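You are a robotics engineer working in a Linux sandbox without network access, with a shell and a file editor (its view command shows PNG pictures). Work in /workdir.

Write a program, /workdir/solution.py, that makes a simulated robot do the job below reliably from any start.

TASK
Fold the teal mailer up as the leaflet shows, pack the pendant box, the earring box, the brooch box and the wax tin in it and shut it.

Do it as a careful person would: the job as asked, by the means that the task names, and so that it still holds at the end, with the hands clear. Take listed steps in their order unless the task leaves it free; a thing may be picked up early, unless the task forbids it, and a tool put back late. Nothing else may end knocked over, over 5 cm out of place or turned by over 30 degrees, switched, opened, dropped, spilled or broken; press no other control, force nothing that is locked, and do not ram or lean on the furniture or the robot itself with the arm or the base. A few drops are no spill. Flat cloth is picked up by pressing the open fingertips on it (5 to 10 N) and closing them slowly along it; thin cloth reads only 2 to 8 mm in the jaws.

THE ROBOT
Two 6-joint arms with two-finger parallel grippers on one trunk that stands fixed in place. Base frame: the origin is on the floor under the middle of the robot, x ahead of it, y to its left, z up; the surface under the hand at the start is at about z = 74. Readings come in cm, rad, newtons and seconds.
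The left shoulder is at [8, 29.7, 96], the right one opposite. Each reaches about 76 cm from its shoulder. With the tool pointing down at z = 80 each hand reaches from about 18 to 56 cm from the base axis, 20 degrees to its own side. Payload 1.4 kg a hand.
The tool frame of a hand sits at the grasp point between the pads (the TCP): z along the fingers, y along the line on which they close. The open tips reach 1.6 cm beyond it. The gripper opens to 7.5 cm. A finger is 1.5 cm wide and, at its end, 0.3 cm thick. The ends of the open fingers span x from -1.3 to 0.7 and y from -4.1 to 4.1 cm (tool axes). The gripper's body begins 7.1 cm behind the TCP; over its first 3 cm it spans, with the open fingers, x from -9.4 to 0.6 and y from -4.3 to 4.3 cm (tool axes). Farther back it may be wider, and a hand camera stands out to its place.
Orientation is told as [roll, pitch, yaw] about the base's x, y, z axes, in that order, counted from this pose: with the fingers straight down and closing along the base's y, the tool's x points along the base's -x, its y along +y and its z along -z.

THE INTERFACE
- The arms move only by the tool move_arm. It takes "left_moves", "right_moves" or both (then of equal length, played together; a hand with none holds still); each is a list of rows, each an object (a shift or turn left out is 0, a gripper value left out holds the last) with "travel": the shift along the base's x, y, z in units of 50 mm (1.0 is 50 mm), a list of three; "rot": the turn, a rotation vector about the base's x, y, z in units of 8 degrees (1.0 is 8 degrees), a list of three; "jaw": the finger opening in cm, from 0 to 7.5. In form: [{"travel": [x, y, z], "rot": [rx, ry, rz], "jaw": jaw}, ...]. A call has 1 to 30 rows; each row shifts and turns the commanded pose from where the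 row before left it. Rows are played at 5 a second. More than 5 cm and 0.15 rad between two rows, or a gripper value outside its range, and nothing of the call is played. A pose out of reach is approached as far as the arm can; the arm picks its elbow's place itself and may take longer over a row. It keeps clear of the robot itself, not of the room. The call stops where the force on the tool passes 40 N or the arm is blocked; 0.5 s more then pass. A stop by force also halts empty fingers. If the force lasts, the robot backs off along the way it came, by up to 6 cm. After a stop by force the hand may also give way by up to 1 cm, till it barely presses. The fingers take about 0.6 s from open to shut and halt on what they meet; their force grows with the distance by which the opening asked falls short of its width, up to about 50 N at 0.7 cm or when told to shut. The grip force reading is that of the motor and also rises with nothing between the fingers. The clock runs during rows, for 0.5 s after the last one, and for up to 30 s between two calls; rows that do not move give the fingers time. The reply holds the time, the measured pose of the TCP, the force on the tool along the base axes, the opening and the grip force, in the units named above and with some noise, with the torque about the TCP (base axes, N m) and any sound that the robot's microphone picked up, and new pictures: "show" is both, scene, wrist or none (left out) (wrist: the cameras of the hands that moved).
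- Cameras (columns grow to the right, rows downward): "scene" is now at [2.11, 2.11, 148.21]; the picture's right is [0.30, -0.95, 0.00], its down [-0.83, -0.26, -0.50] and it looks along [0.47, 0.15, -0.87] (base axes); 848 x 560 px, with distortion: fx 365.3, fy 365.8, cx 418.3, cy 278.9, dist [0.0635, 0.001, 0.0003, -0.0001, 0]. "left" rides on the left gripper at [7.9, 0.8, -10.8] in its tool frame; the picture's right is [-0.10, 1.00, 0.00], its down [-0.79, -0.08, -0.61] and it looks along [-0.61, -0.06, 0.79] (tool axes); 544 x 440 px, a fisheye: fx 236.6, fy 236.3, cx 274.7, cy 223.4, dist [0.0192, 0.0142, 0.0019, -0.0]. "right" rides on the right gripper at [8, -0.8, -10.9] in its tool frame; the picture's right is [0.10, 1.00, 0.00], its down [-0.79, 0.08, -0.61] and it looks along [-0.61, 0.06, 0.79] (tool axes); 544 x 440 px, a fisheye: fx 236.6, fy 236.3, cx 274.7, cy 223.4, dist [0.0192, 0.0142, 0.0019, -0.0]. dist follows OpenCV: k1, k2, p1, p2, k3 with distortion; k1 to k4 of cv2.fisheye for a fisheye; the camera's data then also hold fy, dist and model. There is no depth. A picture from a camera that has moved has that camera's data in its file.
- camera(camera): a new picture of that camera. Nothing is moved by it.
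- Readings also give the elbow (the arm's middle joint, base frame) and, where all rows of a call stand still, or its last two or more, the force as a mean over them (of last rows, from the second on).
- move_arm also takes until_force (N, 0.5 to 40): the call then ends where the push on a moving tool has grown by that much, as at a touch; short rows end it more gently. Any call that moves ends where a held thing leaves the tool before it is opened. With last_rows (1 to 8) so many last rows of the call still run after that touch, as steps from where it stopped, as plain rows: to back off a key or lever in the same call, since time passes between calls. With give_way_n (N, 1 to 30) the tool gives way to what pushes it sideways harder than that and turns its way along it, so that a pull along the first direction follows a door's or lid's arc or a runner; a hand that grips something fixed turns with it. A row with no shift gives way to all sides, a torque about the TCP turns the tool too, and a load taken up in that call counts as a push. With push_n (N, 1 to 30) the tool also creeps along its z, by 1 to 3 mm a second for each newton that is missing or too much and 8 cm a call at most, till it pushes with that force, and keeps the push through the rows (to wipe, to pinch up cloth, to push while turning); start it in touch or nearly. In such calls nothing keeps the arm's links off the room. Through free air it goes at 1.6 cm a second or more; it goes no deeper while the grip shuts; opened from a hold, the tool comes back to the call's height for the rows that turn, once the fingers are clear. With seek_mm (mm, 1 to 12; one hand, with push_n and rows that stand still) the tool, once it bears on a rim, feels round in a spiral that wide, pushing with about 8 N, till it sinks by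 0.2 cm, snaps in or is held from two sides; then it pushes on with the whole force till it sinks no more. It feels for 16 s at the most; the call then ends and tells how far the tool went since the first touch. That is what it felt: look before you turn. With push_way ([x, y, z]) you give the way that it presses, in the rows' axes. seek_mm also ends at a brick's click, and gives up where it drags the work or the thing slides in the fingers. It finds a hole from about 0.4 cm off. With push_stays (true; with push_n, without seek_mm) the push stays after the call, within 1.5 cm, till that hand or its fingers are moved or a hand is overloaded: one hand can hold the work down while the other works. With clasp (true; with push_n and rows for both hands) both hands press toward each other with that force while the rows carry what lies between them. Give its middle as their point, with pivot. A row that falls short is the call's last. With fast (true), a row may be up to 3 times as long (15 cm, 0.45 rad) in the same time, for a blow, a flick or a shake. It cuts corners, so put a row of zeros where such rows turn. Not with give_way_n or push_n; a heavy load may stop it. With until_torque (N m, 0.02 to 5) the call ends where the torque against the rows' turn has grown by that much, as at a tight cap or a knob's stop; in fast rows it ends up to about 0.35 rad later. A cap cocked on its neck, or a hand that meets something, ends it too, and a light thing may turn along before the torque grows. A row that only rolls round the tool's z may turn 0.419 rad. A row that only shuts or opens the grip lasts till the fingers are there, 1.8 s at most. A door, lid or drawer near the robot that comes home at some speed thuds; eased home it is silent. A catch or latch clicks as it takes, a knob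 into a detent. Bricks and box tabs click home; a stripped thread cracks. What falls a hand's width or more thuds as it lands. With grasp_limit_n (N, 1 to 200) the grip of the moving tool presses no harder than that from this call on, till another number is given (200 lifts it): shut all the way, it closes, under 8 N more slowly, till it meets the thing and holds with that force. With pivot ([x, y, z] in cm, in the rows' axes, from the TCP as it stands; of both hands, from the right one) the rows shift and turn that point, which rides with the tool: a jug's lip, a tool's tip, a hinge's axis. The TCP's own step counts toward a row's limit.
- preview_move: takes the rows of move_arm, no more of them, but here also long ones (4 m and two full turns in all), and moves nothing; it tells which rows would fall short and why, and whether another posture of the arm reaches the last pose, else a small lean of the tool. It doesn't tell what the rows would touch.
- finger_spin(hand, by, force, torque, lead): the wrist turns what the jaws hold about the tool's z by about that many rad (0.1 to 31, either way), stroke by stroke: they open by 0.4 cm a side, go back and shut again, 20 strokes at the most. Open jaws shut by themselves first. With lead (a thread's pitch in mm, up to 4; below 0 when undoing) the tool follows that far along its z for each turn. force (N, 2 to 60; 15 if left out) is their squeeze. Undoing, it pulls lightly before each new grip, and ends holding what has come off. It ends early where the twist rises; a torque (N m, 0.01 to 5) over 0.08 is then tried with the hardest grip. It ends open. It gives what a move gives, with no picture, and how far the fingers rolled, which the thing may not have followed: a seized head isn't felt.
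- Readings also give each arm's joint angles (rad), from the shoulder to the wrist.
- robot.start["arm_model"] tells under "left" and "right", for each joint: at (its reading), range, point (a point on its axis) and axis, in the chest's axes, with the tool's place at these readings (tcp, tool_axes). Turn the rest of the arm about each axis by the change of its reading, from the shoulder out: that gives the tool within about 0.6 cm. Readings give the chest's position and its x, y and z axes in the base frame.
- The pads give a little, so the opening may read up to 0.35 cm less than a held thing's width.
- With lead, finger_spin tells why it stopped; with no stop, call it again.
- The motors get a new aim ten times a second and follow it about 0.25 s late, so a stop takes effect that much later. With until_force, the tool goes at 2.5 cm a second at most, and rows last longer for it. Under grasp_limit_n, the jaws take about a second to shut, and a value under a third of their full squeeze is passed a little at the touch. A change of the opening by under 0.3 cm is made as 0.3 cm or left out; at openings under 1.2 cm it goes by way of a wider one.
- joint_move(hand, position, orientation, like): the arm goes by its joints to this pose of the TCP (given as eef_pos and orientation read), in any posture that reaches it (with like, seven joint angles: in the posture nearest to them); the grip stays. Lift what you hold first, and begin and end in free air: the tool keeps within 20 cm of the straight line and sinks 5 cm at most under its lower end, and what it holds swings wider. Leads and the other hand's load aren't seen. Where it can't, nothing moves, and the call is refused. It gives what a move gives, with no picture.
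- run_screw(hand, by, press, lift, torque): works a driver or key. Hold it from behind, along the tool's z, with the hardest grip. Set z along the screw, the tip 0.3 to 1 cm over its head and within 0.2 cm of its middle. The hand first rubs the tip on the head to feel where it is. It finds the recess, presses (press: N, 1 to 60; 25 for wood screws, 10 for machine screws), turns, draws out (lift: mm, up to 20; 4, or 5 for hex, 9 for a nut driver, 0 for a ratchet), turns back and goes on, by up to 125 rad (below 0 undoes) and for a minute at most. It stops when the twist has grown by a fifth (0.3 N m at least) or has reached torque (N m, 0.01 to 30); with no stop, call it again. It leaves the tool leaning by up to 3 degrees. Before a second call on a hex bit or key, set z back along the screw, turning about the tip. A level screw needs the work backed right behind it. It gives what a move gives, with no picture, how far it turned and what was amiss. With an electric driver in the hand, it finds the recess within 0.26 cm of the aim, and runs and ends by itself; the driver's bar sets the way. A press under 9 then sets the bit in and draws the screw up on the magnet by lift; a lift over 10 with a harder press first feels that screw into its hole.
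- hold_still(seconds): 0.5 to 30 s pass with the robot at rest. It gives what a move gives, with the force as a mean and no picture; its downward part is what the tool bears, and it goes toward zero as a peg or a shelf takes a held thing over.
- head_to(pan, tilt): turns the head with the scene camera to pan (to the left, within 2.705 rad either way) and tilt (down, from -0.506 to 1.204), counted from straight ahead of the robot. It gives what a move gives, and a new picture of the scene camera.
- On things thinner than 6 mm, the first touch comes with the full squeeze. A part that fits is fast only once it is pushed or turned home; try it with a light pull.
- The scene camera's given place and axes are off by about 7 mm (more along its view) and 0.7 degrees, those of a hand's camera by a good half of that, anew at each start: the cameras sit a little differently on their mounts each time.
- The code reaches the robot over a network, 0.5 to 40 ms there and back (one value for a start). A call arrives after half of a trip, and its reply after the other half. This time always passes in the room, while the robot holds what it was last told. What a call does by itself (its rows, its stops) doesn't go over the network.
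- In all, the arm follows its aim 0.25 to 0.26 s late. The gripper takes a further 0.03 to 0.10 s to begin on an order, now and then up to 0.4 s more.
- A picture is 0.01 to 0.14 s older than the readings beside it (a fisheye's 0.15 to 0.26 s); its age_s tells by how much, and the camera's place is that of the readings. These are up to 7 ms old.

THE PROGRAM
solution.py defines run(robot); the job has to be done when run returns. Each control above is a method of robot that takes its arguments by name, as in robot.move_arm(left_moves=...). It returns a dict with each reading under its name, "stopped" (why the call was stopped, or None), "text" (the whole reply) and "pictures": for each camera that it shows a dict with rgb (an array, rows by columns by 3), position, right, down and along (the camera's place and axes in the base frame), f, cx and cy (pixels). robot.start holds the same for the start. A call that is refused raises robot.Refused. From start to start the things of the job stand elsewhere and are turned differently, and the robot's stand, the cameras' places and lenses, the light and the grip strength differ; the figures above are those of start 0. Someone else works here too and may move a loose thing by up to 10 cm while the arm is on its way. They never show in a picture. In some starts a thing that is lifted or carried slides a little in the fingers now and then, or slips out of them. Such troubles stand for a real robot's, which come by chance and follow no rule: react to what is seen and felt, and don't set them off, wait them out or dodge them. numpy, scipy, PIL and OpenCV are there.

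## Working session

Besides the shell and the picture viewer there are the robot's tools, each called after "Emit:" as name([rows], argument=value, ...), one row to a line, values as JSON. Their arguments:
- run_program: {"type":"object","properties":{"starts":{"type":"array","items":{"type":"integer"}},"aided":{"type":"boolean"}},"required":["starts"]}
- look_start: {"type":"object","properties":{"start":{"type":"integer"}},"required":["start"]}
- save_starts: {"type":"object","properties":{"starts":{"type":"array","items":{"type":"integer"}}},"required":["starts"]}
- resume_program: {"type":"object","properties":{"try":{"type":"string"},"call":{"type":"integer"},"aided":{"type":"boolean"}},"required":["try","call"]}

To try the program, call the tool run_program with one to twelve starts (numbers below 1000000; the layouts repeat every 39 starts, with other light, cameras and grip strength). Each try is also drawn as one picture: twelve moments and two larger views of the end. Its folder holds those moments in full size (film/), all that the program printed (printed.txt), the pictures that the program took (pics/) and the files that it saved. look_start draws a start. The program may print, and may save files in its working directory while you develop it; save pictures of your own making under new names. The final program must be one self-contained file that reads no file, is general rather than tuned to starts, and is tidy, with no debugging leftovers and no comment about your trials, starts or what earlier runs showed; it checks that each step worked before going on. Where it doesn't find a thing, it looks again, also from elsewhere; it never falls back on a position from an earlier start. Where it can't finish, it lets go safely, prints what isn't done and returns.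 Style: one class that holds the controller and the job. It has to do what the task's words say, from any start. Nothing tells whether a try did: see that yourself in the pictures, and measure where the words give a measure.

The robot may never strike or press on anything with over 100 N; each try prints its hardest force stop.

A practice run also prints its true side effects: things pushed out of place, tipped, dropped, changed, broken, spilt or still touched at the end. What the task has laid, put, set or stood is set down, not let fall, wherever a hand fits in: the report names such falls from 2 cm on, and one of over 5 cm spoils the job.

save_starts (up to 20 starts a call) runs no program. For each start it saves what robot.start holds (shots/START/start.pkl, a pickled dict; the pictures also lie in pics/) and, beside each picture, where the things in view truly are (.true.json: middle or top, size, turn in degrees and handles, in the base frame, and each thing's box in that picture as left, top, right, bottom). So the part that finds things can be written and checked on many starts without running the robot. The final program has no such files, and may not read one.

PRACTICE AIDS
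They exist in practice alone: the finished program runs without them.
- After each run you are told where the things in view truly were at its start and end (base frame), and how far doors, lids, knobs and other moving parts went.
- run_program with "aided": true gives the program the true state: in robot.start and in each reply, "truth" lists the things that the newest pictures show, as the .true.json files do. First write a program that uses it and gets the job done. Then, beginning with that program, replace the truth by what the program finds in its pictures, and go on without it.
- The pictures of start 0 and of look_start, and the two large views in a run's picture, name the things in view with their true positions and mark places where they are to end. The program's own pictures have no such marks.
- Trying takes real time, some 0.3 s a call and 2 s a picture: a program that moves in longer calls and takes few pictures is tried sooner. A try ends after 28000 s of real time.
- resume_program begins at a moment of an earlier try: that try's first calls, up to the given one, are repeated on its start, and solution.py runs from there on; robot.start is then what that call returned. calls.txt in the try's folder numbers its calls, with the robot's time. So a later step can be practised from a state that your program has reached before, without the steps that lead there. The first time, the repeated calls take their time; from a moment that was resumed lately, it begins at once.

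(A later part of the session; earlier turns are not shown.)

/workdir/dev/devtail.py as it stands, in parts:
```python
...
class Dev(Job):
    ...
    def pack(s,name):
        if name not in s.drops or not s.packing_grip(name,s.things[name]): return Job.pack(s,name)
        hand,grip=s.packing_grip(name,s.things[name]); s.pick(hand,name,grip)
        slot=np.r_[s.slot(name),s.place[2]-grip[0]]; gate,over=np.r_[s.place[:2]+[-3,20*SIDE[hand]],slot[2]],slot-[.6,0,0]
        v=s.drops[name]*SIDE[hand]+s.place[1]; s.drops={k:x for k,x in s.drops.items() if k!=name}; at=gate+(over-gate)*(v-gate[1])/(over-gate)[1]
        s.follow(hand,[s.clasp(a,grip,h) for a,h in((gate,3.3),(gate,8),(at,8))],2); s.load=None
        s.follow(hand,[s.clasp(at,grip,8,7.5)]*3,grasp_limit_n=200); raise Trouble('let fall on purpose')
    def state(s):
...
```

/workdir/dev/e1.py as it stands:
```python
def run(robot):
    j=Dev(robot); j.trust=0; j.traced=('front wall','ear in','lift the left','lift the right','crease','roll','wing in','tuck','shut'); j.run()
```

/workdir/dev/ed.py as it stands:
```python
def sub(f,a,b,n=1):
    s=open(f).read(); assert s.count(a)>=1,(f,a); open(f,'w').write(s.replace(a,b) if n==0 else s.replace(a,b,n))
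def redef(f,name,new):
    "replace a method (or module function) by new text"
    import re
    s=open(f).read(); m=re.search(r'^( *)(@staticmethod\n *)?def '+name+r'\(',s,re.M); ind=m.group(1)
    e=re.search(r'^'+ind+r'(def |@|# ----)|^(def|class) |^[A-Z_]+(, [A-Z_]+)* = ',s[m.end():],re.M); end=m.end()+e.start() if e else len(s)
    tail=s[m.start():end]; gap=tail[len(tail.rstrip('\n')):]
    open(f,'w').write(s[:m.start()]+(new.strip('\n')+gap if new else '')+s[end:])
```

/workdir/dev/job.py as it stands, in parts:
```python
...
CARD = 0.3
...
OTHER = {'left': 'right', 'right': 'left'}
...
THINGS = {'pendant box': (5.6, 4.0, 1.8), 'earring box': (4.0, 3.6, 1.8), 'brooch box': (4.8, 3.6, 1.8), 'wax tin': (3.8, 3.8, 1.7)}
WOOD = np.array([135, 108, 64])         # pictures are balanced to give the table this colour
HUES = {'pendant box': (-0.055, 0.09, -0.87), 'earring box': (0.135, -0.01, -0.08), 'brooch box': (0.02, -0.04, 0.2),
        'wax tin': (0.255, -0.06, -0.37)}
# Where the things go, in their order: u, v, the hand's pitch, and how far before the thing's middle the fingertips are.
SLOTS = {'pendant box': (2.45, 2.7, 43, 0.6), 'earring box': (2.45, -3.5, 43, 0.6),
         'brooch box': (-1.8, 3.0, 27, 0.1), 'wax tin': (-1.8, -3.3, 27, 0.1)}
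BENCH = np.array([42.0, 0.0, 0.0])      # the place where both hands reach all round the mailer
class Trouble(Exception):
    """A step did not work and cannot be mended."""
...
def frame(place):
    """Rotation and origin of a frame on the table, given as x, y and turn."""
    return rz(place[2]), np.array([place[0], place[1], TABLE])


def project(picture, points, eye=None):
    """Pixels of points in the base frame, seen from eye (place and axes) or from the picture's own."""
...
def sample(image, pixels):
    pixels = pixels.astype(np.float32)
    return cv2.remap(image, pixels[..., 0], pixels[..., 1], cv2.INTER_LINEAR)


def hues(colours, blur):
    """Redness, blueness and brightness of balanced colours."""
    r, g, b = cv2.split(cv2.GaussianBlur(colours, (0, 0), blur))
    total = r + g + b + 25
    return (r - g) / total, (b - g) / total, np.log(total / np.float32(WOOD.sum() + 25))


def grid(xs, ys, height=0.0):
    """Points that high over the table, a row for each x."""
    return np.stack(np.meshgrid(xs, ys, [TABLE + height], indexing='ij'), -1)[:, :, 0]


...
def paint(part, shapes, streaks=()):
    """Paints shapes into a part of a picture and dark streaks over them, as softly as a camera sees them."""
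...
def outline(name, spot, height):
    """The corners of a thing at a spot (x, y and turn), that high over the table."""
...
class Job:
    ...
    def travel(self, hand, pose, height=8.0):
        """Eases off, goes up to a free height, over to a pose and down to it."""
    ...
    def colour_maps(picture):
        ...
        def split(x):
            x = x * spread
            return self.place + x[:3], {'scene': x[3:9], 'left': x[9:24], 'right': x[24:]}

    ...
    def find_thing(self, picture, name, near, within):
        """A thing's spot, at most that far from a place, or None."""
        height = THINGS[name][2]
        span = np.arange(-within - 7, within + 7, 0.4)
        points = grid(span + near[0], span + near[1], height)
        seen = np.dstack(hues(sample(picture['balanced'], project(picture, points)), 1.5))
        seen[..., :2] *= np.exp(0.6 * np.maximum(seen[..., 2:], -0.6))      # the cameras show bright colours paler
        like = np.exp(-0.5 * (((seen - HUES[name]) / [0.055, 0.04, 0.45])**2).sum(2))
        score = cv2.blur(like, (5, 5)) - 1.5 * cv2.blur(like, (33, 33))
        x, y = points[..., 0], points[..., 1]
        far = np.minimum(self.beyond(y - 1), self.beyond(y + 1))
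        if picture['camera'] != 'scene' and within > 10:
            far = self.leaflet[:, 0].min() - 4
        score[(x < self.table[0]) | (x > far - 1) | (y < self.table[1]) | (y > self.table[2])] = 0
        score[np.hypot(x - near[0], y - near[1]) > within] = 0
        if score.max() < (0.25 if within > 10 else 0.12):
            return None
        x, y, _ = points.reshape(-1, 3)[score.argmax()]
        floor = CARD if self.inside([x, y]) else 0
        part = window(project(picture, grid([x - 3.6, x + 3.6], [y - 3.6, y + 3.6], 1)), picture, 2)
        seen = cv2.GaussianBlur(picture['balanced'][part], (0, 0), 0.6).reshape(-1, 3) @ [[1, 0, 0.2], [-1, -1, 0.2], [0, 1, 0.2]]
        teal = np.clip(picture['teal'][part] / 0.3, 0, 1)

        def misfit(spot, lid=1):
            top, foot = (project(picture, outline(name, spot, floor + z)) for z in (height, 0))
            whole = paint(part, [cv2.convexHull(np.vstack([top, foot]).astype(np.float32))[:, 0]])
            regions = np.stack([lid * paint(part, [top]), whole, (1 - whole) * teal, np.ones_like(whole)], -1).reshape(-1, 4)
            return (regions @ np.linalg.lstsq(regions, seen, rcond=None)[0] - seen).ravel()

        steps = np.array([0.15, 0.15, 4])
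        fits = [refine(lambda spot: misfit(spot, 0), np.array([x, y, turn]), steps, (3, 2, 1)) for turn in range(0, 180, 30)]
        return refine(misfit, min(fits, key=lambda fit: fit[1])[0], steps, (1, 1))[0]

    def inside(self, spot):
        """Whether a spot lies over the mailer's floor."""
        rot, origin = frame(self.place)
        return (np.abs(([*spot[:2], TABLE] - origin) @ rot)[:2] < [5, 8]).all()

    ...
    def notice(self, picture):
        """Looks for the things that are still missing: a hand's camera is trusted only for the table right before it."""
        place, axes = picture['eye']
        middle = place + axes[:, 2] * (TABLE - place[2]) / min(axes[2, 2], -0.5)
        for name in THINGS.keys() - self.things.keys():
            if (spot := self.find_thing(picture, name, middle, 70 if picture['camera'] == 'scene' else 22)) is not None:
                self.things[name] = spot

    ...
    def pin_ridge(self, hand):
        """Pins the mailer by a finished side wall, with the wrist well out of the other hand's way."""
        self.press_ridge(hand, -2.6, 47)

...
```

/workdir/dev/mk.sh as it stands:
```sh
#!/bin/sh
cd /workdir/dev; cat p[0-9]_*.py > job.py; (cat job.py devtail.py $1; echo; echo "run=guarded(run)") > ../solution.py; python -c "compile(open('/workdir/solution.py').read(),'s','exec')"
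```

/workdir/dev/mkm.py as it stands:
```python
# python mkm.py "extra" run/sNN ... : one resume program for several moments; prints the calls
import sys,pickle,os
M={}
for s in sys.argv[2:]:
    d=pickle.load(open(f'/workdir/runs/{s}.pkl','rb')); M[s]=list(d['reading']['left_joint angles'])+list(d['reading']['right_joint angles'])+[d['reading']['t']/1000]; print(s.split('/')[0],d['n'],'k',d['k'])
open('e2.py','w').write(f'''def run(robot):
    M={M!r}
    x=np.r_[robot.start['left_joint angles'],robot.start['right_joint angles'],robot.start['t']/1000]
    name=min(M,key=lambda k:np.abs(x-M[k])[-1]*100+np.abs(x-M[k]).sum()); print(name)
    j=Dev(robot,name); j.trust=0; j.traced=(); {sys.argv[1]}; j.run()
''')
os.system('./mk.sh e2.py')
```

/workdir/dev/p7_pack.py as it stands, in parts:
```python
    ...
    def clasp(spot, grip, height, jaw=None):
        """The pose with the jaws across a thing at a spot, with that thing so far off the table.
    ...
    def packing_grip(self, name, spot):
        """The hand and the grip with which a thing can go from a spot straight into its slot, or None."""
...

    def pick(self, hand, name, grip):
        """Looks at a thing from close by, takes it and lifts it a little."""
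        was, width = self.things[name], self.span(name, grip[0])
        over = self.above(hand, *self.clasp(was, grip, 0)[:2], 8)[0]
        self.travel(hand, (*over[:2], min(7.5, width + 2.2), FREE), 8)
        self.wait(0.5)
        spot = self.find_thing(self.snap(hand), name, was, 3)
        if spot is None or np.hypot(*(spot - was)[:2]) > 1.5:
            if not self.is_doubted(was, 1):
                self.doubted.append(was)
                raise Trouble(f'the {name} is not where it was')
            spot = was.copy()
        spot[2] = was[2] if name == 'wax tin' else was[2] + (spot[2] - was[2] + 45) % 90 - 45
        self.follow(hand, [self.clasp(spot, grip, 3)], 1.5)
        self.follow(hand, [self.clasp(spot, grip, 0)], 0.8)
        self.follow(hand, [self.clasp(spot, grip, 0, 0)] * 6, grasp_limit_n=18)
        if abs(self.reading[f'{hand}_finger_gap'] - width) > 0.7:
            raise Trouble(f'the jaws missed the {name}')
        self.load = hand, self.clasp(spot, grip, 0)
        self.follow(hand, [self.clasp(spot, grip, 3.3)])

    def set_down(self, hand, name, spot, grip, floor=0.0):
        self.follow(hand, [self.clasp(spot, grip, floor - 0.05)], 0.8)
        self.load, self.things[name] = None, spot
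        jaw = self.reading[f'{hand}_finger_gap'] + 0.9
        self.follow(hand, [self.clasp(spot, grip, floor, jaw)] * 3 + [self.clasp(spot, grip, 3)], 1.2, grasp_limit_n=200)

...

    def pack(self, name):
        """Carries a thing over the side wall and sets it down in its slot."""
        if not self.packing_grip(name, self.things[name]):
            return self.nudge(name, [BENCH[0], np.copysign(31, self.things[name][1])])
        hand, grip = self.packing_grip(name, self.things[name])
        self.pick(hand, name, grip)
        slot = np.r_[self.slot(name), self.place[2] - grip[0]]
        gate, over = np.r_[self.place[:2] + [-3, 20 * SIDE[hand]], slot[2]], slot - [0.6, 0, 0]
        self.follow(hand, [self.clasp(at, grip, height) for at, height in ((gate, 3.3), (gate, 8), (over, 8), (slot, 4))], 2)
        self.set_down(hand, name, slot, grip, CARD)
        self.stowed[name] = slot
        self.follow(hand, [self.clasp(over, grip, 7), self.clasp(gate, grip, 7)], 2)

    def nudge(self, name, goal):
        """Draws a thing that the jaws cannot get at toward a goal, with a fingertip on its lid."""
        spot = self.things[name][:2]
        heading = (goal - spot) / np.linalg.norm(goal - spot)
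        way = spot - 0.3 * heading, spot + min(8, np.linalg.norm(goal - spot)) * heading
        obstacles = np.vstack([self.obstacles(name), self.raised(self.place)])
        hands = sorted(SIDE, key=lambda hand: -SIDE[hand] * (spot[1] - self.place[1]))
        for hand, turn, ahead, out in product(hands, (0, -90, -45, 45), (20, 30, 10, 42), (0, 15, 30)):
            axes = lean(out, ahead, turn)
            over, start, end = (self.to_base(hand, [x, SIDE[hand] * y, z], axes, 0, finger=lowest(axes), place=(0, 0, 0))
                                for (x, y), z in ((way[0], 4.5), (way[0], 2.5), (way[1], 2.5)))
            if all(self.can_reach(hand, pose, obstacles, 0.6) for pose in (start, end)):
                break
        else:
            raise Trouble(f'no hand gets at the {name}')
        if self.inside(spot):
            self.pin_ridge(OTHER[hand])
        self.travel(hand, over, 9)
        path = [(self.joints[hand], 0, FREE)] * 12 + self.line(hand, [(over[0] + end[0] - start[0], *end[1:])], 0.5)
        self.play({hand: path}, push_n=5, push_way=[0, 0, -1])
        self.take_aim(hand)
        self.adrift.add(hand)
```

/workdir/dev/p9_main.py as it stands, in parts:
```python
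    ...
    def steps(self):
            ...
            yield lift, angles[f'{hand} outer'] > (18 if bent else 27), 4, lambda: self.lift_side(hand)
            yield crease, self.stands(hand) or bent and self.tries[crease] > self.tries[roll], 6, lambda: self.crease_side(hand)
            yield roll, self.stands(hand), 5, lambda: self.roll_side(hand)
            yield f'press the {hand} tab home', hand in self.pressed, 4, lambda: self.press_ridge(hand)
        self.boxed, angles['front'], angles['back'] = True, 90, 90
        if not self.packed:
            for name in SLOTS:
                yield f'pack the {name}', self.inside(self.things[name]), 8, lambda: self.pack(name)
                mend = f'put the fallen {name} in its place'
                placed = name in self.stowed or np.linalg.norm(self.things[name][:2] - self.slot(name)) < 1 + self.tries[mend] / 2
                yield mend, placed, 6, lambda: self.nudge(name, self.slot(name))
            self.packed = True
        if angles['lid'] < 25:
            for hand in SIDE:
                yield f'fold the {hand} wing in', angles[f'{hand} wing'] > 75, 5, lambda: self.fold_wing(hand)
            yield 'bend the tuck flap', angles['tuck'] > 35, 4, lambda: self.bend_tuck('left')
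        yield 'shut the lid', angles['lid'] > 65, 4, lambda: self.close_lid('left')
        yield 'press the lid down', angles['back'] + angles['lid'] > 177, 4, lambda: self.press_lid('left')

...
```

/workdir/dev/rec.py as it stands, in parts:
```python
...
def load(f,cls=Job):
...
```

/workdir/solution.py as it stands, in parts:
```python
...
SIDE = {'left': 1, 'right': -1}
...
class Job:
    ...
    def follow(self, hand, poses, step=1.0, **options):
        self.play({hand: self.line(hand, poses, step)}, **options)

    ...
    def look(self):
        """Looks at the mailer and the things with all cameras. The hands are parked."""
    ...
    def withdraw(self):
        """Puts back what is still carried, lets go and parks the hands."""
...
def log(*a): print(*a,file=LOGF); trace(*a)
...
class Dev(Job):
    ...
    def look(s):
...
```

View /workdir/v.png

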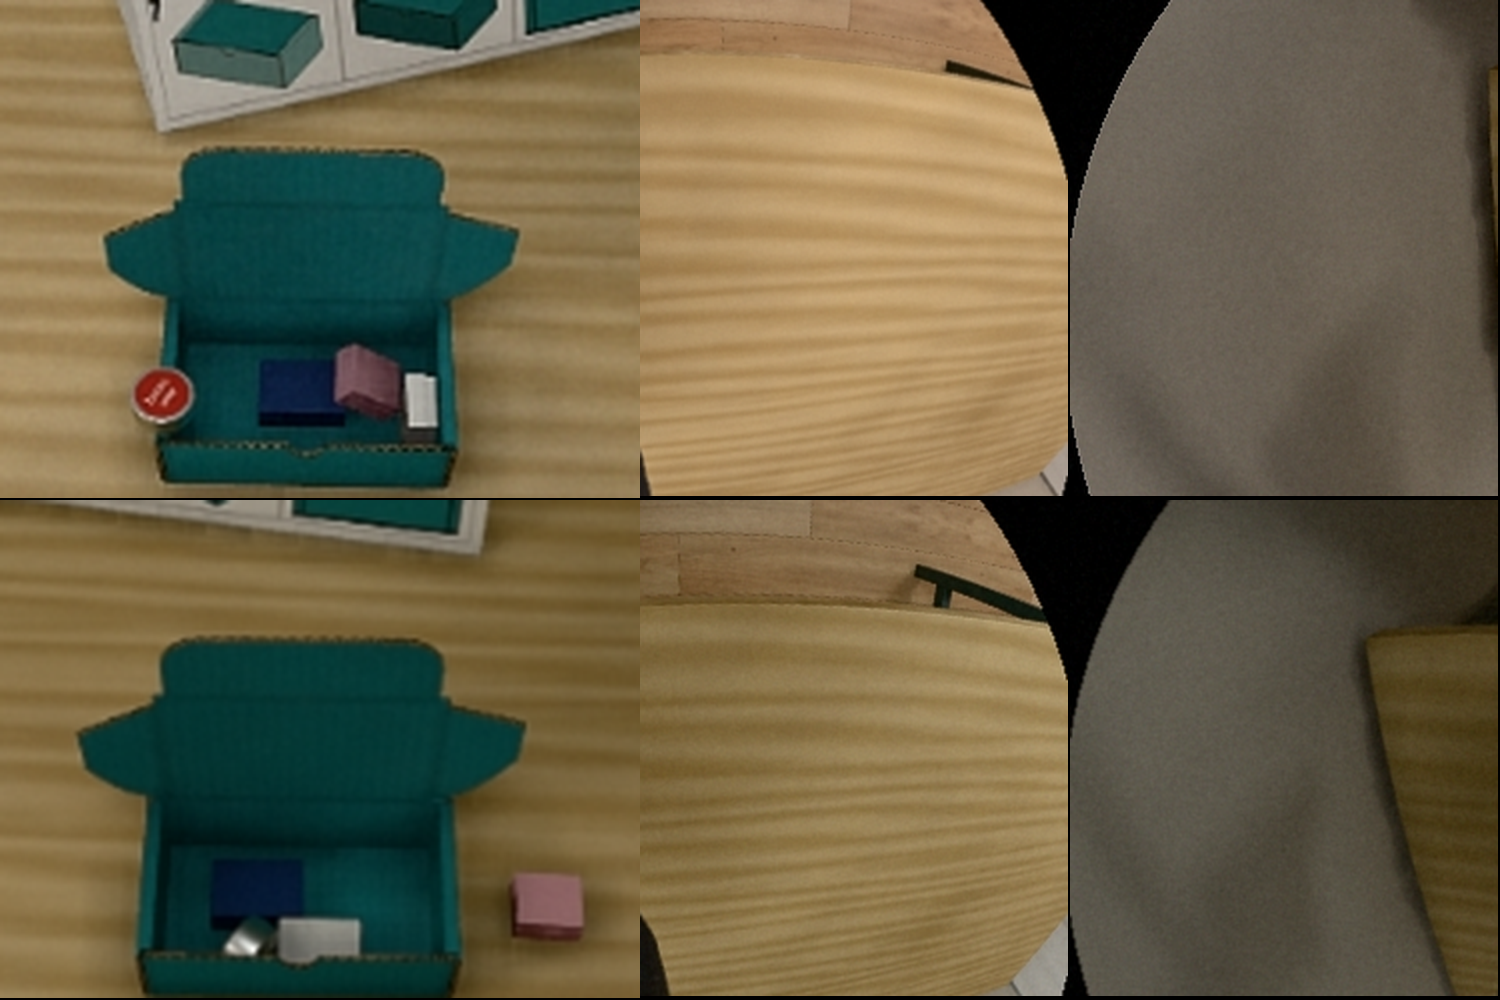

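```bash
cd /workdir/dev; python - <<'P'
from ed import *
sub('p7_pack.py',"* 6, grasp_limit_n=18)","* 6, grasp_limit_n=self.firm)")
sub('p7_pack.py',"    def pick(self, hand, name, grip):","    firm = 18\n\n    def pick(self, hand, name, grip):")
P
cat > /tmp/x.txt <<'E'
j.run=lambda:trial(j)
E
python mkm.py "$(cat /tmp/x.txt)" 108_start143/s23 108_start118/s21; cat >> ../solution.py <<'E'
def trial(j):
    home=dict(j.things)
    for k in range(16):
        j.firm=(18,45)[k%2]; name=('pendant box','earring box')[k//2%2]
        try:
            g=j.packing_grip(name,j.things[name])
            if not g: log('no grip'); continue
            hand,grip=g; j.pick(hand,name,grip); f=j.reading[hand+'_gripper_force']; gap=j.reading[hand+'_finger_gap']
            at=np.r_[home[name][:2],-grip[0]]; gate=np.r_[j.place[:2]+[-3,22*SIDE[hand]],at[2]]
            j.follow(hand,[j.clasp(a,grip,h) for a,h in((gate,3.3),(gate,8),(gate,3.3),(at,3.3))],2)
            log(k,name,j.firm,f,gap,j.reading[hand+'_finger_gap'],'ok'); j.set_down(hand,name,at,grip)
        except Trouble as e:
            log(k,name,j.firm,str(e)[:80]); j.withdraw(); j.look()
    j.withdraw()
E
```

```text
108_start143 550 k 23
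108_start118 510 k 21
```

Emit:
resume_program(try="108_start143", call=550, aided=true)

```text
start 143: the program ran to its end; ended at 1105 s after 115 calls; force stops 0; side effects: earring box was let fall 3 cm into its place; picture: runs/119_start143/film.png
truly, at the start (base frame, cm): teal mailer middle [40.5, 7.9, 74.1], turned -104.0 degrees; pendant box middle [36.1, 34.3, 74.9], turned -174.0 degrees; teal mailer inside top [40.9, 7.8, 74.3], turned -104.0 degrees; earring box middle [50.2, -14.7, 74.9], turned -137.0 degrees; brooch box middle [63.6, -20.0, 74.9], turned -76.0 degrees; wax tin middle [59.7, 30.4, 74.8], turned 120.0 degrees; teal mailer right front ear middle [30.5, -0.6, 74.1], turned to -0.0 degrees (shut 90.0, open 0.0); teal mailer left front ear middle [35.8, 20.2, 74.1], turned to -0.0 degrees (shut 90.0, open 0.0); teal mailer right inner wall middle [36.2, -9.0, 74.1], turned to -0.0 degrees (shut 90.0, open 0.0); teal mailer right wall top middle [37.0, -6.1, 74.1], turned to -0.0 degrees (shut 90.0, open 0.0); teal mailer right outer wall middle [37.7, -3.2, 74.1], turned to -0.0 degrees (shut 90.0, open 0.0); teal mailer left wall top middle [44.1, 21.9, 74.1], turned to -0.0 degrees (shut 90.0, open 0.0); teal mailer left outer wall middle [43.4, 19.0, 74.1], turned to -0.0 degrees (shut 90.0, open 0.0); teal mailer left inner wall middle [44.8, 24.7, 74.1], turned to -0.0 degrees (shut 90.0, open 0.0); teal mailer front wall middle [33.0, 9.8, 74.1], turned to 0.0 degrees (shut 90.0, open 0.0); teal mailer right back ear middle [45.3, -4.4, 74.1], turned to 0.0 degrees (shut 90.0, open 0.0)
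truly, at the end (base frame, cm): teal mailer middle [41.4, 0.7, 74.1], turned -89.0 degrees; pendant box middle [47.2, 32.0, 74.9], turned -90.0 degrees; teal mailer inside top [41.8, 0.7, 74.3], turned -89.0 degrees; earring box middle [41.1, -23.8, 74.9], turned -95.0 degrees; brooch box middle [38.6, -29.8, 74.9], turned -89.0 degrees; wax tin middle [37.3, 33.8, 74.8], turned 121.0 degrees; teal mailer right lid wing middle [46.6, -8.8, 84.5], turned to 9.8 degrees (shut 90.0, open 0.0); teal mailer right wall top middle [41.6, -7.8, 79.4], turned to 93.4 degrees (shut 90.0, open 0.0); teal mailer left lid wing middle [46.5, 10.4, 84.5], turned to 1.0 degrees (shut 90.0, open 0.0); teal mailer left wall top middle [41.2, 9.2, 79.4], turned to 94.4 degrees (shut 90.0, open 0.0); teal mailer right outer wall middle [41.6, -8.2, 76.8], turned to 89.5 degrees (shut 90.0, open 0.0); teal mailer left outer wall middle [41.2, 9.5, 76.8], turned to 89.5 degrees (shut 90.0, open 0.0); teal mailer right inner wall middle [41.5, -7.5, 76.8], turned to 85.8 degrees (shut 90.0, open 0.0); teal mailer left inner wall middle [41.2, 8.8, 76.8], turned to 84.8 degrees (shut 90.0, open 0.0); teal mailer tuck flap middle [46.9, 0.8, 91.7], turned to -0.8 degrees (shut 90.0, open 0.0); teal mailer front wall middle [36.2, 0.6, 76.8], turned to 89.3 degrees (shut 90.0, open 0.0)
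truly, parts that move: teal mailer right front ear turns from 90 (shut) to 0 (open) degrees: -0 at the start, -14.5 to 137.6 on the way, 89.4 at the end; teal mailer left front ear turns from 90 (shut) to 0 (open) degrees: -0 at the start, -14.5 to 140.4 on the way, 89.4 at the end; teal mailer right inner wall turns from 90 (shut) to 0 (open) degrees: -0 at the start, -0 to 110.3 on the way, 85.8 at the end; teal mailer right wall top turns from 90 (shut) to 0 (open) degrees: -0 at the start, -0 to 97 on the way, 93.4 at the end; teal mailer right outer wall turns from 90 (shut) to 0 (open) degrees: -0 at the start, -0 to 90.5 on the way, 89.5 at the end; teal mailer left wall top turns from 90 (shut) to 0 (open) degrees: -0 at the start, -0 to 109.4 on the way, 94.4 at the end; teal mailer left outer wall turns from 90 (shut) to 0 (open) degrees: -0 at the start, -0 to 90.5 on the way, 89.5 at the end; teal mailer left inner wall turns from 90 (shut) to 0 (open) degrees: -0 at the start, -3.8 to 109.2 on the way, 84.8 at the end
108_start143/s23
```

```bash
cd /workdir/dev; r=$(ls ../runs | tail -1); grep -v -E "wrist|^  " ../runs/$r/log.txt | cut -c1-150
```

```text
0 pendant box 18 a move was cut short (stopped in row 10 (left hand): the held thing left the too
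1 pendant box 45 45.9 5.48 5.48 ok
2 earring box 18 a move was cut short (stopped in row 20 (right hand): the held thing left the to
3 earring box 45 a move was cut short (stopped in row 4 (right hand): the held thing left the too
4 pendant box 18 15.2 5.54 5.54 ok
5 pendant box 45 45.0 5.52 5.52 ok
no grip
no grip
8 pendant box 18 14.8 5.56 5.56 ok
9 pendant box 45 45.8 5.52 5.52 ok
no grip
no grip
12 pendant box 18 14.2 5.56 5.56 ok
13 pendant box 45 45.5 5.52 5.52 ok
no grip
no grip
```

```bash
cd /workdir/dev; cat rec.py | head -40; cat > /tmp/x.py <<'P'
import pickle,cv2,numpy as np,glob
from job import *
from rec import *
np.set_printoptions(precision=3,suppress=True)
for f in ['117_start118/rec22','117_start118/rec25','118_start122/rec22','118_start122/rec23','118_start122/rec24','118_start122/rec25','108_start122/rec25','108_start118/rec26','108_start140/rec25']:
    d=pickle.load(open(f'/workdir/runs/{f}.pkl','rb')); p=dict(d['pics'][0]); p['rgb']=cv2.imdecode(p['rgb'],1); p=Job.colour_maps(p)
    o=f+': '
    for n,s in d['true_things'].items():
        z=d['T'][n]['centre'][2]-74+.9
        pts=grid(np.arange(-1,1.1,.4)+s[0]+.3,np.arange(-1,1.1,.4)+s[1],z)
        h=np.dstack(hues(sample(p['balanced'],project(p,pts)),1.5)); h[...,:2]*=np.exp(.6*np.maximum(h[...,2:],-.6))
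        o+=f' {n[:4]} {np.median(h.reshape(-1,3),0).round(2)}'
    print(o)
print(HUES)
P
PYTHONPATH=. python /tmp/x.py
```

```text
import pickle,glob,cv2,numpy as np
from job import *
np.set_printoptions(precision=2,suppress=True,linewidth=200)
def load(f,cls=Job):
    d=pickle.load(open(f if f[0]=='/' else '/workdir/runs/'+f+'.pkl','rb'))
    j=cls.__new__(cls); j.__dict__.update(leaflet=np.zeros((0,3)),backdrop={},boxed=False); j.__dict__.update(d); j.angles=dict(j.angles); j.things=dict(j.things)
    for p in d['pics']: p['rgb']=cv2.imdecode(p['rgb'],1); j.colour_maps(p)
    if 'offsets' not in d or any(not isinstance(v,tuple) for v in d['backdrop'].values()):
        j.offsets=np.zeros(4); j.backdrop={}
        run=f.split('/')[0].replace('066','065')
        if 'rec' in f and 'rec00' not in f: j0,p0,_=load(run+'/rec00'); [j0.evidence(p) for p in p0]; j.backdrop=j0.backdrop
        if not len(j.leaflet): j.leaflet=np.array([[75,0,74.]])
    return j,d['pics'],d
def tile(ims,n,f='/tmp/m.png'):
    h=max(i.shape[0] for i in ims); w=max(i.shape[1] for i in ims)
    ims=[np.pad(i if i.ndim==3 else np.dstack([i]*3),((0,h-i.shape[0]),(0,w-i.shape[1]),(0,0))) for i in ims]; ims+=[ims[0]*0]*(-len(ims)%n)
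    cv2.imwrite(f,np.clip(np.vstack([np.hstack(ims[i:i+n]) for i in range(0,len(ims),n)]),0,255).astype(np.uint8)[...,::-1])
def plan(p,sc=4,z=74,x=(95,10),y=(55,-60),key='rgb'):
    X,Y=np.meshgrid(np.arange(x[0],x[1],-1/sc),np.arange(y[0],y[1],-1/sc),indexing='ij'); return sample(p[key],project(p,np.stack([X,Y,X*0+z],-1))).copy()Traceback (most recent call last):
  File "/tmp/x.py", line 1, in <module>
    import pickle,cv2,numpy as np,glob
ModuleNotFoundError: No module named 'cv2'
```

```bash
cd /workdir/dev; PYTHONPATH=.:$PYTHONPATH python /tmp/x.py
```

```text
117_start118/rec22:  pend [-0.1   0.13 -1.05] earr [ 0.13 -0.02  0.1 ] broo [ 0.02 -0.06  0.23] wax  [ 0.25 -0.06 -0.29]
117_start118/rec25:  pend [-0.1   0.14 -1.16] earr [ 0.11 -0.01 -0.36] broo [ 0.02 -0.06  0.17] wax  [ 0.29 -0.05 -0.34]
118_start122/rec22:  pend [-0.13  0.17 -1.16] earr [ 0.14 -0.    0.1 ] broo [ 0.02 -0.03  0.28] wax  [ 0.24 -0.07 -0.19]
118_start122/rec23:  pend [-0.13  0.17 -1.16] earr [0.13 0.   0.11] broo [ 0.02 -0.03  0.27] wax  [ 0.24 -0.07 -0.19]
118_start122/rec24:  pend [-0.13  0.17 -1.17] earr [0.13 0.   0.11] broo [ 0.01 -0.03  0.23] wax  [ 0.24 -0.07 -0.2 ]
118_start122/rec25:  pend [-0.13  0.17 -1.19] earr [ 0.13 -0.    0.1 ] broo [ 0.01 -0.03  0.17] wax  [-0.02 -0.02 -0.23]
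108_start122/rec25:  pend [-0.06  0.09 -1.02] earr [ 0.12  0.01 -0.21] broo [ 0.01 -0.03  0.22] wax  [ 0.29 -0.04 -0.52]
108_start118/rec26:  pend [-0.08  0.1  -1.08] earr [ 0.11 -0.02 -0.13] broo [ 0.02 -0.05  0.21] wax  [ 0.29 -0.04 -0.57]
108_start140/rec25:  pend [-0.08  0.11 -1.15] earr [ 0.12 -0.01 -0.17] broo [ 0.01 -0.04  0.18] wax  [ 0.31 -0.06 -0.37]
{'pendant box': (-0.055, 0.09, -0.87), 'earring box': (0.135, -0.01, -0.08), 'brooch box': (0.02, -0.04, 0.2), 'wax tin': (0.255, -0.06, -0.37)}
```

```bash
cd /workdir/dev; python - <<'P'
from ed import *
sub('p7_pack.py',"* 6, grasp_limit_n=self.firm)","* 6, grasp_limit_n=18)")
sub('p7_pack.py',"    firm = 18\n\n","")
sub('p1_head.py',"""HUES = {'pendant box': (-0.055, 0.09, -0.87), 'earring box': (0.135, -0.01, -0.08), 'brooch box': (0.02, -0.04, 0.2),
        'wax tin': (0.255, -0.06, -0.37)}
""","""HUES = {'pendant box': [(-0.055, 0.09, -0.87), (-0.12, 0.16, -1.1)], 'earring box': [(0.135, -0.01, -0.08)],
        'brooch box': [(0.02, -0.04, 0.2)], 'wax tin': [(0.255, -0.06, -0.37)]}     # of the lid, and of the foot if that differs
""")
sub('p4_see.py',"""        like = np.exp(-0.5 * (((seen - HUES[name]) / [0.055, 0.04, 0.45])**2).sum(2))
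""","""        like = np.max([np.exp(-0.5 * (((seen - hue) / [0.055, 0.04, 0.45])**2).sum(2)) for hue in HUES[name]], 0)
""")
sub('p4_see.py',"""        teal = np.clip(picture['teal'][part] / 0.3, 0, 1)

        def misfit(spot, lid=1):
            top, foot = (project(picture, outline(name, spot, floor + z)) for z in (height, 0))
            whole = paint(part, [cv2.convexHull(np.vstack([top, foot]).astype(np.float32))[:, 0]])
            regions = np.stack([lid * paint(part, [top]), whole, (1 - whole) * teal, np.ones_like(whole)], -1).reshape(-1, 4)
            return (regions @ np.linalg.lstsq(regions, seen, rcond=None)[0] - seen).ravel()
""","""        teal = np.clip(picture['teal'][part] / 0.3, 0, 1)
        rot, origin = frame(self.place)
        front = np.array([(-5, 8.5, 0), (-5, 8.5, 5.5), (-5, -8.5, 5.5), (-5, -8.5, 0)]) @ rot.T + origin
        shown = 1 - paint(part, [project(picture, front)] if floor else [])

        def misfit(spot, lid=1):
            top, foot = (project(picture, outline(name, spot, floor + z)) for z in (height, 0))
            whole = shown * paint(part, [cv2.convexHull(np.vstack([top, foot]).astype(np.float32))[:, 0]])
            regions = np.stack([lid * shown * paint(part, [top]), whole, (1 - whole) * teal, 1 + 0 * teal], -1).reshape(-1, 4)
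            return (regions @ np.linalg.lstsq(regions, seen, rcond=None)[0] - seen).ravel()
""")
P
./mk.sh e1.py; cat > /tmp/x.py <<'P'
import pickle,cv2,numpy as np,glob,re
from job import *
from rec import *
fs=['117_start118/rec22','118_start122/rec22','118_start122/rec24','118_start122/rec25']
for r in sorted(glob.glob('/workdir/runs/108_*')):
    k=re.findall(r'(\d+) pack the wax',open(r+'/log.txt').read())
    if k: fs.append(r.split('/')[-1]+'/rec'+k[-1])
for f in fs:
    j,pics,d=load(f); j.place=d['got'][0]; o=f+':'; j.things={}; j.notice(pics[0])
    for n,s in d['true_things'].items():
        if j.inside(s): o+=f' {n[:4]} '+('none' if n not in j.things else str((j.things[n]-s-np.r_[(j.place-d["true_place"])[:2],0])[:2].round(1))+f'{(j.things[n][2]-s[2]+45)%90-45:.0f}'*(n!="wax tin"))
    print(o)
P
PYTHONPATH=.:$PYTHONPATH python /tmp/x.py
```

```text
117_start118/rec22: pend [-0.1  0.1]0
118_start122/rec22: pend [-0.   0.1]1
118_start122/rec24: pend [0.2 0.2]12 broo [-0.2 -0.1]0
118_start122/rec25: pend [0.2 0.2]12 broo [-0.2 -0.1]2 wax  none
108_start118/rec26: pend [ 0.4 -0.5]-9 earr [-0.2  0.2]2 broo [-0.2 -0.1]1 wax  [-0.4 -0. ]
108_start122/rec25: pend [ 0.8 -0. ]-4 earr [-0.2  0.1]0 broo [-0.2 -0.1]2 wax  [-0.2 -0. ]
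108_start126/rec30: pend [ 0.1 -0. ]0 earr [-0.3 -0. ]2 broo [-0.3 -0.1]2 wax  [-0.4  0. ]
108_start129/rec25: pend [ 0.4 -0. ]-1 earr [-0.2  0. ]-0 broo [-0.2 -0.1]1 wax  [-0.4 -0.1]
108_start134/rec36: pend [0.7 0.1]-3 earr [-0.2  0. ]-1 broo [-0.3 -0. ]3 wax  [-0.3 -0.1]
108_start137/rec24: pend [ 0. -0.]-1 earr [-0.1  0.1]-1 broo [-0.3 -0. ]0 wax  [-0.2  0. ]
108_start140/rec26: pend [-0.   0.1]1 earr [-0.3  0.1]6 broo [-0.3 -0. ]2 wax  [-0.5 -0. ]
108_start143/rec32: pend [ 0.2 -0.1]-1 earr [-0.4  0.1]1 broo [-0.4  0. ]1 wax  [-0.6  0.1]
108_start149/rec30: pend [0.7 0. ]-1 earr [-0.4  0.1]6 broo [-0.2 -0. ]1 wax  [-0.4 -0.1]
108_start150/rec28: pend [ 0.6 -0.1]-0 earr [-0.3  0. ]1 broo [-0.4  0. ]0 wax  [-0.5 -0. ]
108_start155/rec27: pend [ 0.2 -0.1]-1 earr [-0.3 -0.1]4 broo [-0.3 -0. ]0 wax  [-0.5 -0.1]
```

```bash
cd /workdir/dev; python - <<'P'
from ed import *
redef('p7_pack.py','slot','''    def way_in(self, hand, name, turn):
        """A thing's spots on its way into the mailer: beside the wall, just within it, and in its slot."""
        rot, origin = frame(self.place)
        u, v = SLOTS[name][:2]
        return [np.r_[(origin + rot @ [*point, 0])[:2], self.place[2] - turn]
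                for point in ((-3, 17 * SIDE[hand]), (u - 0.5, 3 * SIDE[hand]), (u, v))]

    def stow(self, hand, name, grip):
        """Sets a thing down in its slot, and takes the hand out of the mailer."""
        gate, within, slot = self.way_in(hand, name, grip[0])
        self.set_down(hand, name, slot, grip, CARD)
        self.stowed[name] = slot
        self.follow(hand, [self.clasp(within, grip, 7), self.clasp(gate, grip, 7)], 2)
''')
redef('p7_pack.py','pack','''    def pack(self, name):
        """Carries a thing over the side wall into its slot."""
        self.stowed.pop(name, None)
        if not self.packing_grip(name, self.things[name]):
            return self.nudge(name, [BENCH[0], np.copysign(31, self.things[name][1])])
        hand, grip = self.packing_grip(name, self.things[name])
        self.pick(hand, name, grip)
        gate, within, slot = self.way_in(hand, name, grip[0])
        way = (gate, 3.3), (gate, 7.2), (within, 7.2), (within, 4), (slot, 3.5)
        self.follow(hand, [self.clasp(spot, grip, height) for spot, height in way], 2)
        self.stow(hand, name, grip)

    def put_right(self, name):
        """Draws a thing that has fallen into the mailer to its slot; there, takes it and sets it down squarely."""
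        hand, grip = 'left' if SLOTS[name][1] > 0 else 'right', (0, *SLOTS[name][2:])
        gate, within, slot = self.way_in(hand, name, 0)
        if np.linalg.norm((self.things[name] - slot)[:2] / [1.3, 0.6]) > 1 + self.round / 4:
            return self.nudge(name, slot[:2])
        jaw = THINGS[name][0] + 1.8
        self.travel(hand, self.clasp(gate, grip, 7, jaw), 8)
        self.follow(hand, [self.clasp(within, grip, 7), self.clasp(slot, grip, 4)], 2)
        self.take(hand, name, slot, grip, 1.5, jaw - 1, CARD)
        self.follow(hand, [self.clasp(slot, grip, 1.5)])
        self.stow(hand, name, grip)
''')
sub('p7_pack.py',"""        self.follow(hand, [self.clasp(spot, grip, 0)], 0.8)
        self.follow(hand, [self.clasp(spot, grip, 0, 0)] * 6, grasp_limit_n=18)
        if abs(self.reading[f'{hand}_finger_gap'] - width) > 0.7:
            raise Trouble(f'the jaws missed the {name}')
        self.load = hand, self.clasp(spot, grip, 0)
        self.follow(hand, [self.clasp(spot, grip, 3.3)])
""","""        self.take(hand, name, spot, grip, width - 0.7, width + 0.7)
        self.follow(hand, [self.clasp(spot, grip, 3.3)])

    def take(self, hand, name, spot, grip, least, most, floor=0.0):
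        \"\"\"Lowers the open jaws round a thing and shuts them; their opening tells whether they have it.\"\"\"
        self.follow(hand, [self.clasp(spot, grip, floor)], 0.8)
        self.follow(hand, [self.clasp(spot, grip, floor, 0)] * 6, grasp_limit_n=18)
        if not least < self.reading[f'{hand}_finger_gap'] < most:
            raise Trouble(f'the jaws missed the {name}')
        self.load = hand, self.clasp(spot, grip, floor)
""")
sub('p7_pack.py',"""        if self.inside(spot):
            self.pin_ridge(OTHER[hand])
""","")
sub('p9_main.py',"""                mend = f'put the fallen {name} in its place'
                placed = name in self.stowed or np.linalg.norm(self.things[name][:2] - self.slot(name)) < 1 + self.tries[mend] / 2
                yield mend, placed, 6, lambda: self.nudge(name, self.slot(name))
""","""                mend = f'put the fallen {name} right'
                yield mend, name in self.stowed or self.tries[mend] > 5, 7, lambda: self.put_right(name)
""")
sub('devtail.py',"slot=np.r_[s.slot(name),s.place[2]-grip[0]]; gate,over=np.r_[s.place[:2]+[-3,20*SIDE[hand]],slot[2]],slot-[.6,0,0]","gate,over,slot=s.way_in(hand,name,grip[0])")
sub('devtail.py',"((gate,3.3),(gate,8),(at,8))","((gate,3.3),(gate,7.2),(at,7.2))")
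sub('devtail.py',"s.clasp(at,grip,8,7.5)","s.clasp(at,grip,7.2,7.5)")
P
cat > /tmp/x.txt <<'E'
j.traced=('fallen',); j.stop_at='wing in'; j.drops={'118':{'pendant box':6.5,'earring box':5,'brooch box':7,'wax tin':5},'122':{'pendant box':7.6,'earring box':7.3,'brooch box':4.5,'wax tin':10},'140':{'pendant box':9.6,'earring box':6.5,'brooch box':8.4,'wax tin':8.4},'155':{'pendant box':11.5,'earring box':10,'brooch box':7.8,'wax tin':4}}[name[9:12]]
E
python mkm.py "$(cat /tmp/x.txt)" 108_start118/s21 108_start122/s21 108_start140/s21 108_start155/s23
```

```text
108_start118 510 k 21
108_start122 475 k 21
108_start140 500 k 21
108_start155 474 k 23
```

Emit:
resume_program(try="108_start122", call=475, aided=true)

```text
start 122: the program ran to its end; ended at 1376 s after 304 calls; force stops 0; side effects: brooch box was dropped, not set down; earring box was let fall 5 cm into its place; brooch box was let fall 5 cm into its place; picture: runs/120_start122/film.png
truly, at the start (base frame, cm): teal mailer middle [44.4, -5.0, 74.1], turned -74.0 degrees; pendant box middle [61.9, 18.3, 74.9], turned -108.0 degrees; teal mailer inside top [44.8, -4.9, 74.3], turned -74.0 degrees; earring box middle [66.7, -18.6, 74.9], turned -125.0 degrees; brooch box middle [54.9, -29.5, 74.9], turned -48.0 degrees; wax tin middle [42.9, 25.8, 74.8], turned -141.0 degrees; teal mailer left front ear middle [34.1, 3.2, 74.1], turned to -0.0 degrees (shut 90.0, open 0.0); teal mailer left inner wall middle [39.7, 11.7, 74.1], turned to -0.0 degrees (shut 90.0, open 0.0); teal mailer left wall top middle [40.5, 8.9, 74.1], turned to -0.0 degrees (shut 90.0, open 0.0); teal mailer front wall middle [36.9, -7.1, 74.1], turned to 0.0 degrees (shut 90.0, open 0.0); teal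 mailer right front ear middle [39.9, -17.4, 74.1], turned to -0.0 degrees (shut 90.0, open 0.0); teal mailer left outer wall middle [41.3, 6.0, 74.1], turned to -0.0 degrees (shut 90.0, open 0.0); teal mailer right outer wall middle [47.5, -16.1, 74.1], turned to -0.0 degrees (shut 90.0, open 0.0); teal mailer right wall top middle [48.3, -19.0, 74.1], turned to -0.0 degrees (shut 90.0, open 0.0); teal mailer left back ear middle [48.9, 7.3, 74.1], turned to 0.0 degrees (shut 90.0, open 0.0); teal mailer right inner wall middle [49.1, -21.8, 74.1], turned to -0.0 degrees (shut 90.0, open 0.0)
truly, at the end (base frame, cm): teal mailer middle [42.8, -1.3, 74.1], turned -91.0 degrees; pendant box middle [44.5, 1.7, 75.2], turned 94.0 degrees; teal mailer inside top [43.2, -1.3, 74.3], turned -91.0 degrees; earring box middle [42.2, -8.0, 76.3], turned -111.0 degrees; brooch box middle [39.6, -0.2, 75.2], turned 89.0 degrees; wax tin middle [41.1, -4.3, 76.0], turned -154.0 degrees; teal mailer left lid wing middle [47.6, 8.2, 84.5], turned to 11.9 degrees (shut 90.0, open 0.0); teal mailer right lid wing middle [47.7, -11.0, 84.5], turned to 0.2 degrees (shut 90.0, open 0.0); teal mailer right wall top middle [42.7, -9.9, 79.4], turned to 94.2 degrees (shut 90.0, open 0.0); teal mailer left wall top middle [42.9, 7.2, 79.4], turned to 92.8 degrees (shut 90.0, open 0.0); teal mailer right outer wall middle [42.7, -10.2, 76.8], turned to 89.5 degrees (shut 90.0, open 0.0); teal mailer left outer wall middle [42.9, 7.5, 76.8], turned to 89.5 degrees (shut 90.0, open 0.0); teal mailer right inner wall middle [42.7, -9.5, 76.8], turned to 85.0 degrees (shut 90.0, open 0.0); teal mailer left inner wall middle [42.9, 6.8, 76.8], turned to 86.4 degrees (shut 90.0, open 0.0);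 teal mailer tuck flap middle [47.7, -1.4, 91.7], turned to -0.8 degrees (shut 90.0, open 0.0); teal mailer front wall middle [37.7, -1.3, 76.8], turned to 89.9 degrees (shut 90.0, open 0.0)
truly, parts that move: teal mailer left front ear turns from 90 (shut) to 0 (open) degrees: -0 at the start, -0 to -0 on the way, -0 at the end; teal mailer left inner wall turns from 90 (shut) to 0 (open) degrees: -0 at the start, -0 to 86.4 on the way, 86.4 at the end; teal mailer left wall top turns from 90 (shut) to 0 (open) degrees: -0 at the start, -0 to 93.2 on the way, 92.8 at the end; teal mailer front wall turns from 90 (shut) to 0 (open) degrees: 0 at the start, 0 to 90 on the way, 89.9 at the end; teal mailer right front ear turns from 90 (shut) to 0 (open) degrees: -0 at the start, -0 to -0 on the way, -0 at the end; teal mailer left outer wall turns from 90 (shut) to 0 (open) degrees: -0 at the start, -0 to 89.5 on the way, 89.5 at the end; teal mailer right outer wall turns from 90 (shut) to 0 (open) degrees: -0 at the start, -0 to 89.5 on the way, 89.5 at the end; teal mailer right wall top turns from 90 (shut) to 0 (open) degrees: -0 at the start, -0 to 94.3 on the way, 94.2 at the end
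108_start122/s21
While trying to pack the pendant box: let fall on purpose.
While trying to pack the earring box: let fall on purpose.
While trying to put the fallen earring box right: no hand gets at the earring box.
While trying to pack the brooch box: let fall on purpose.
While trying to pack the wax tin: let fall on purpose.
Not done: fold the left wing in, and all that follows it (stop here).
```

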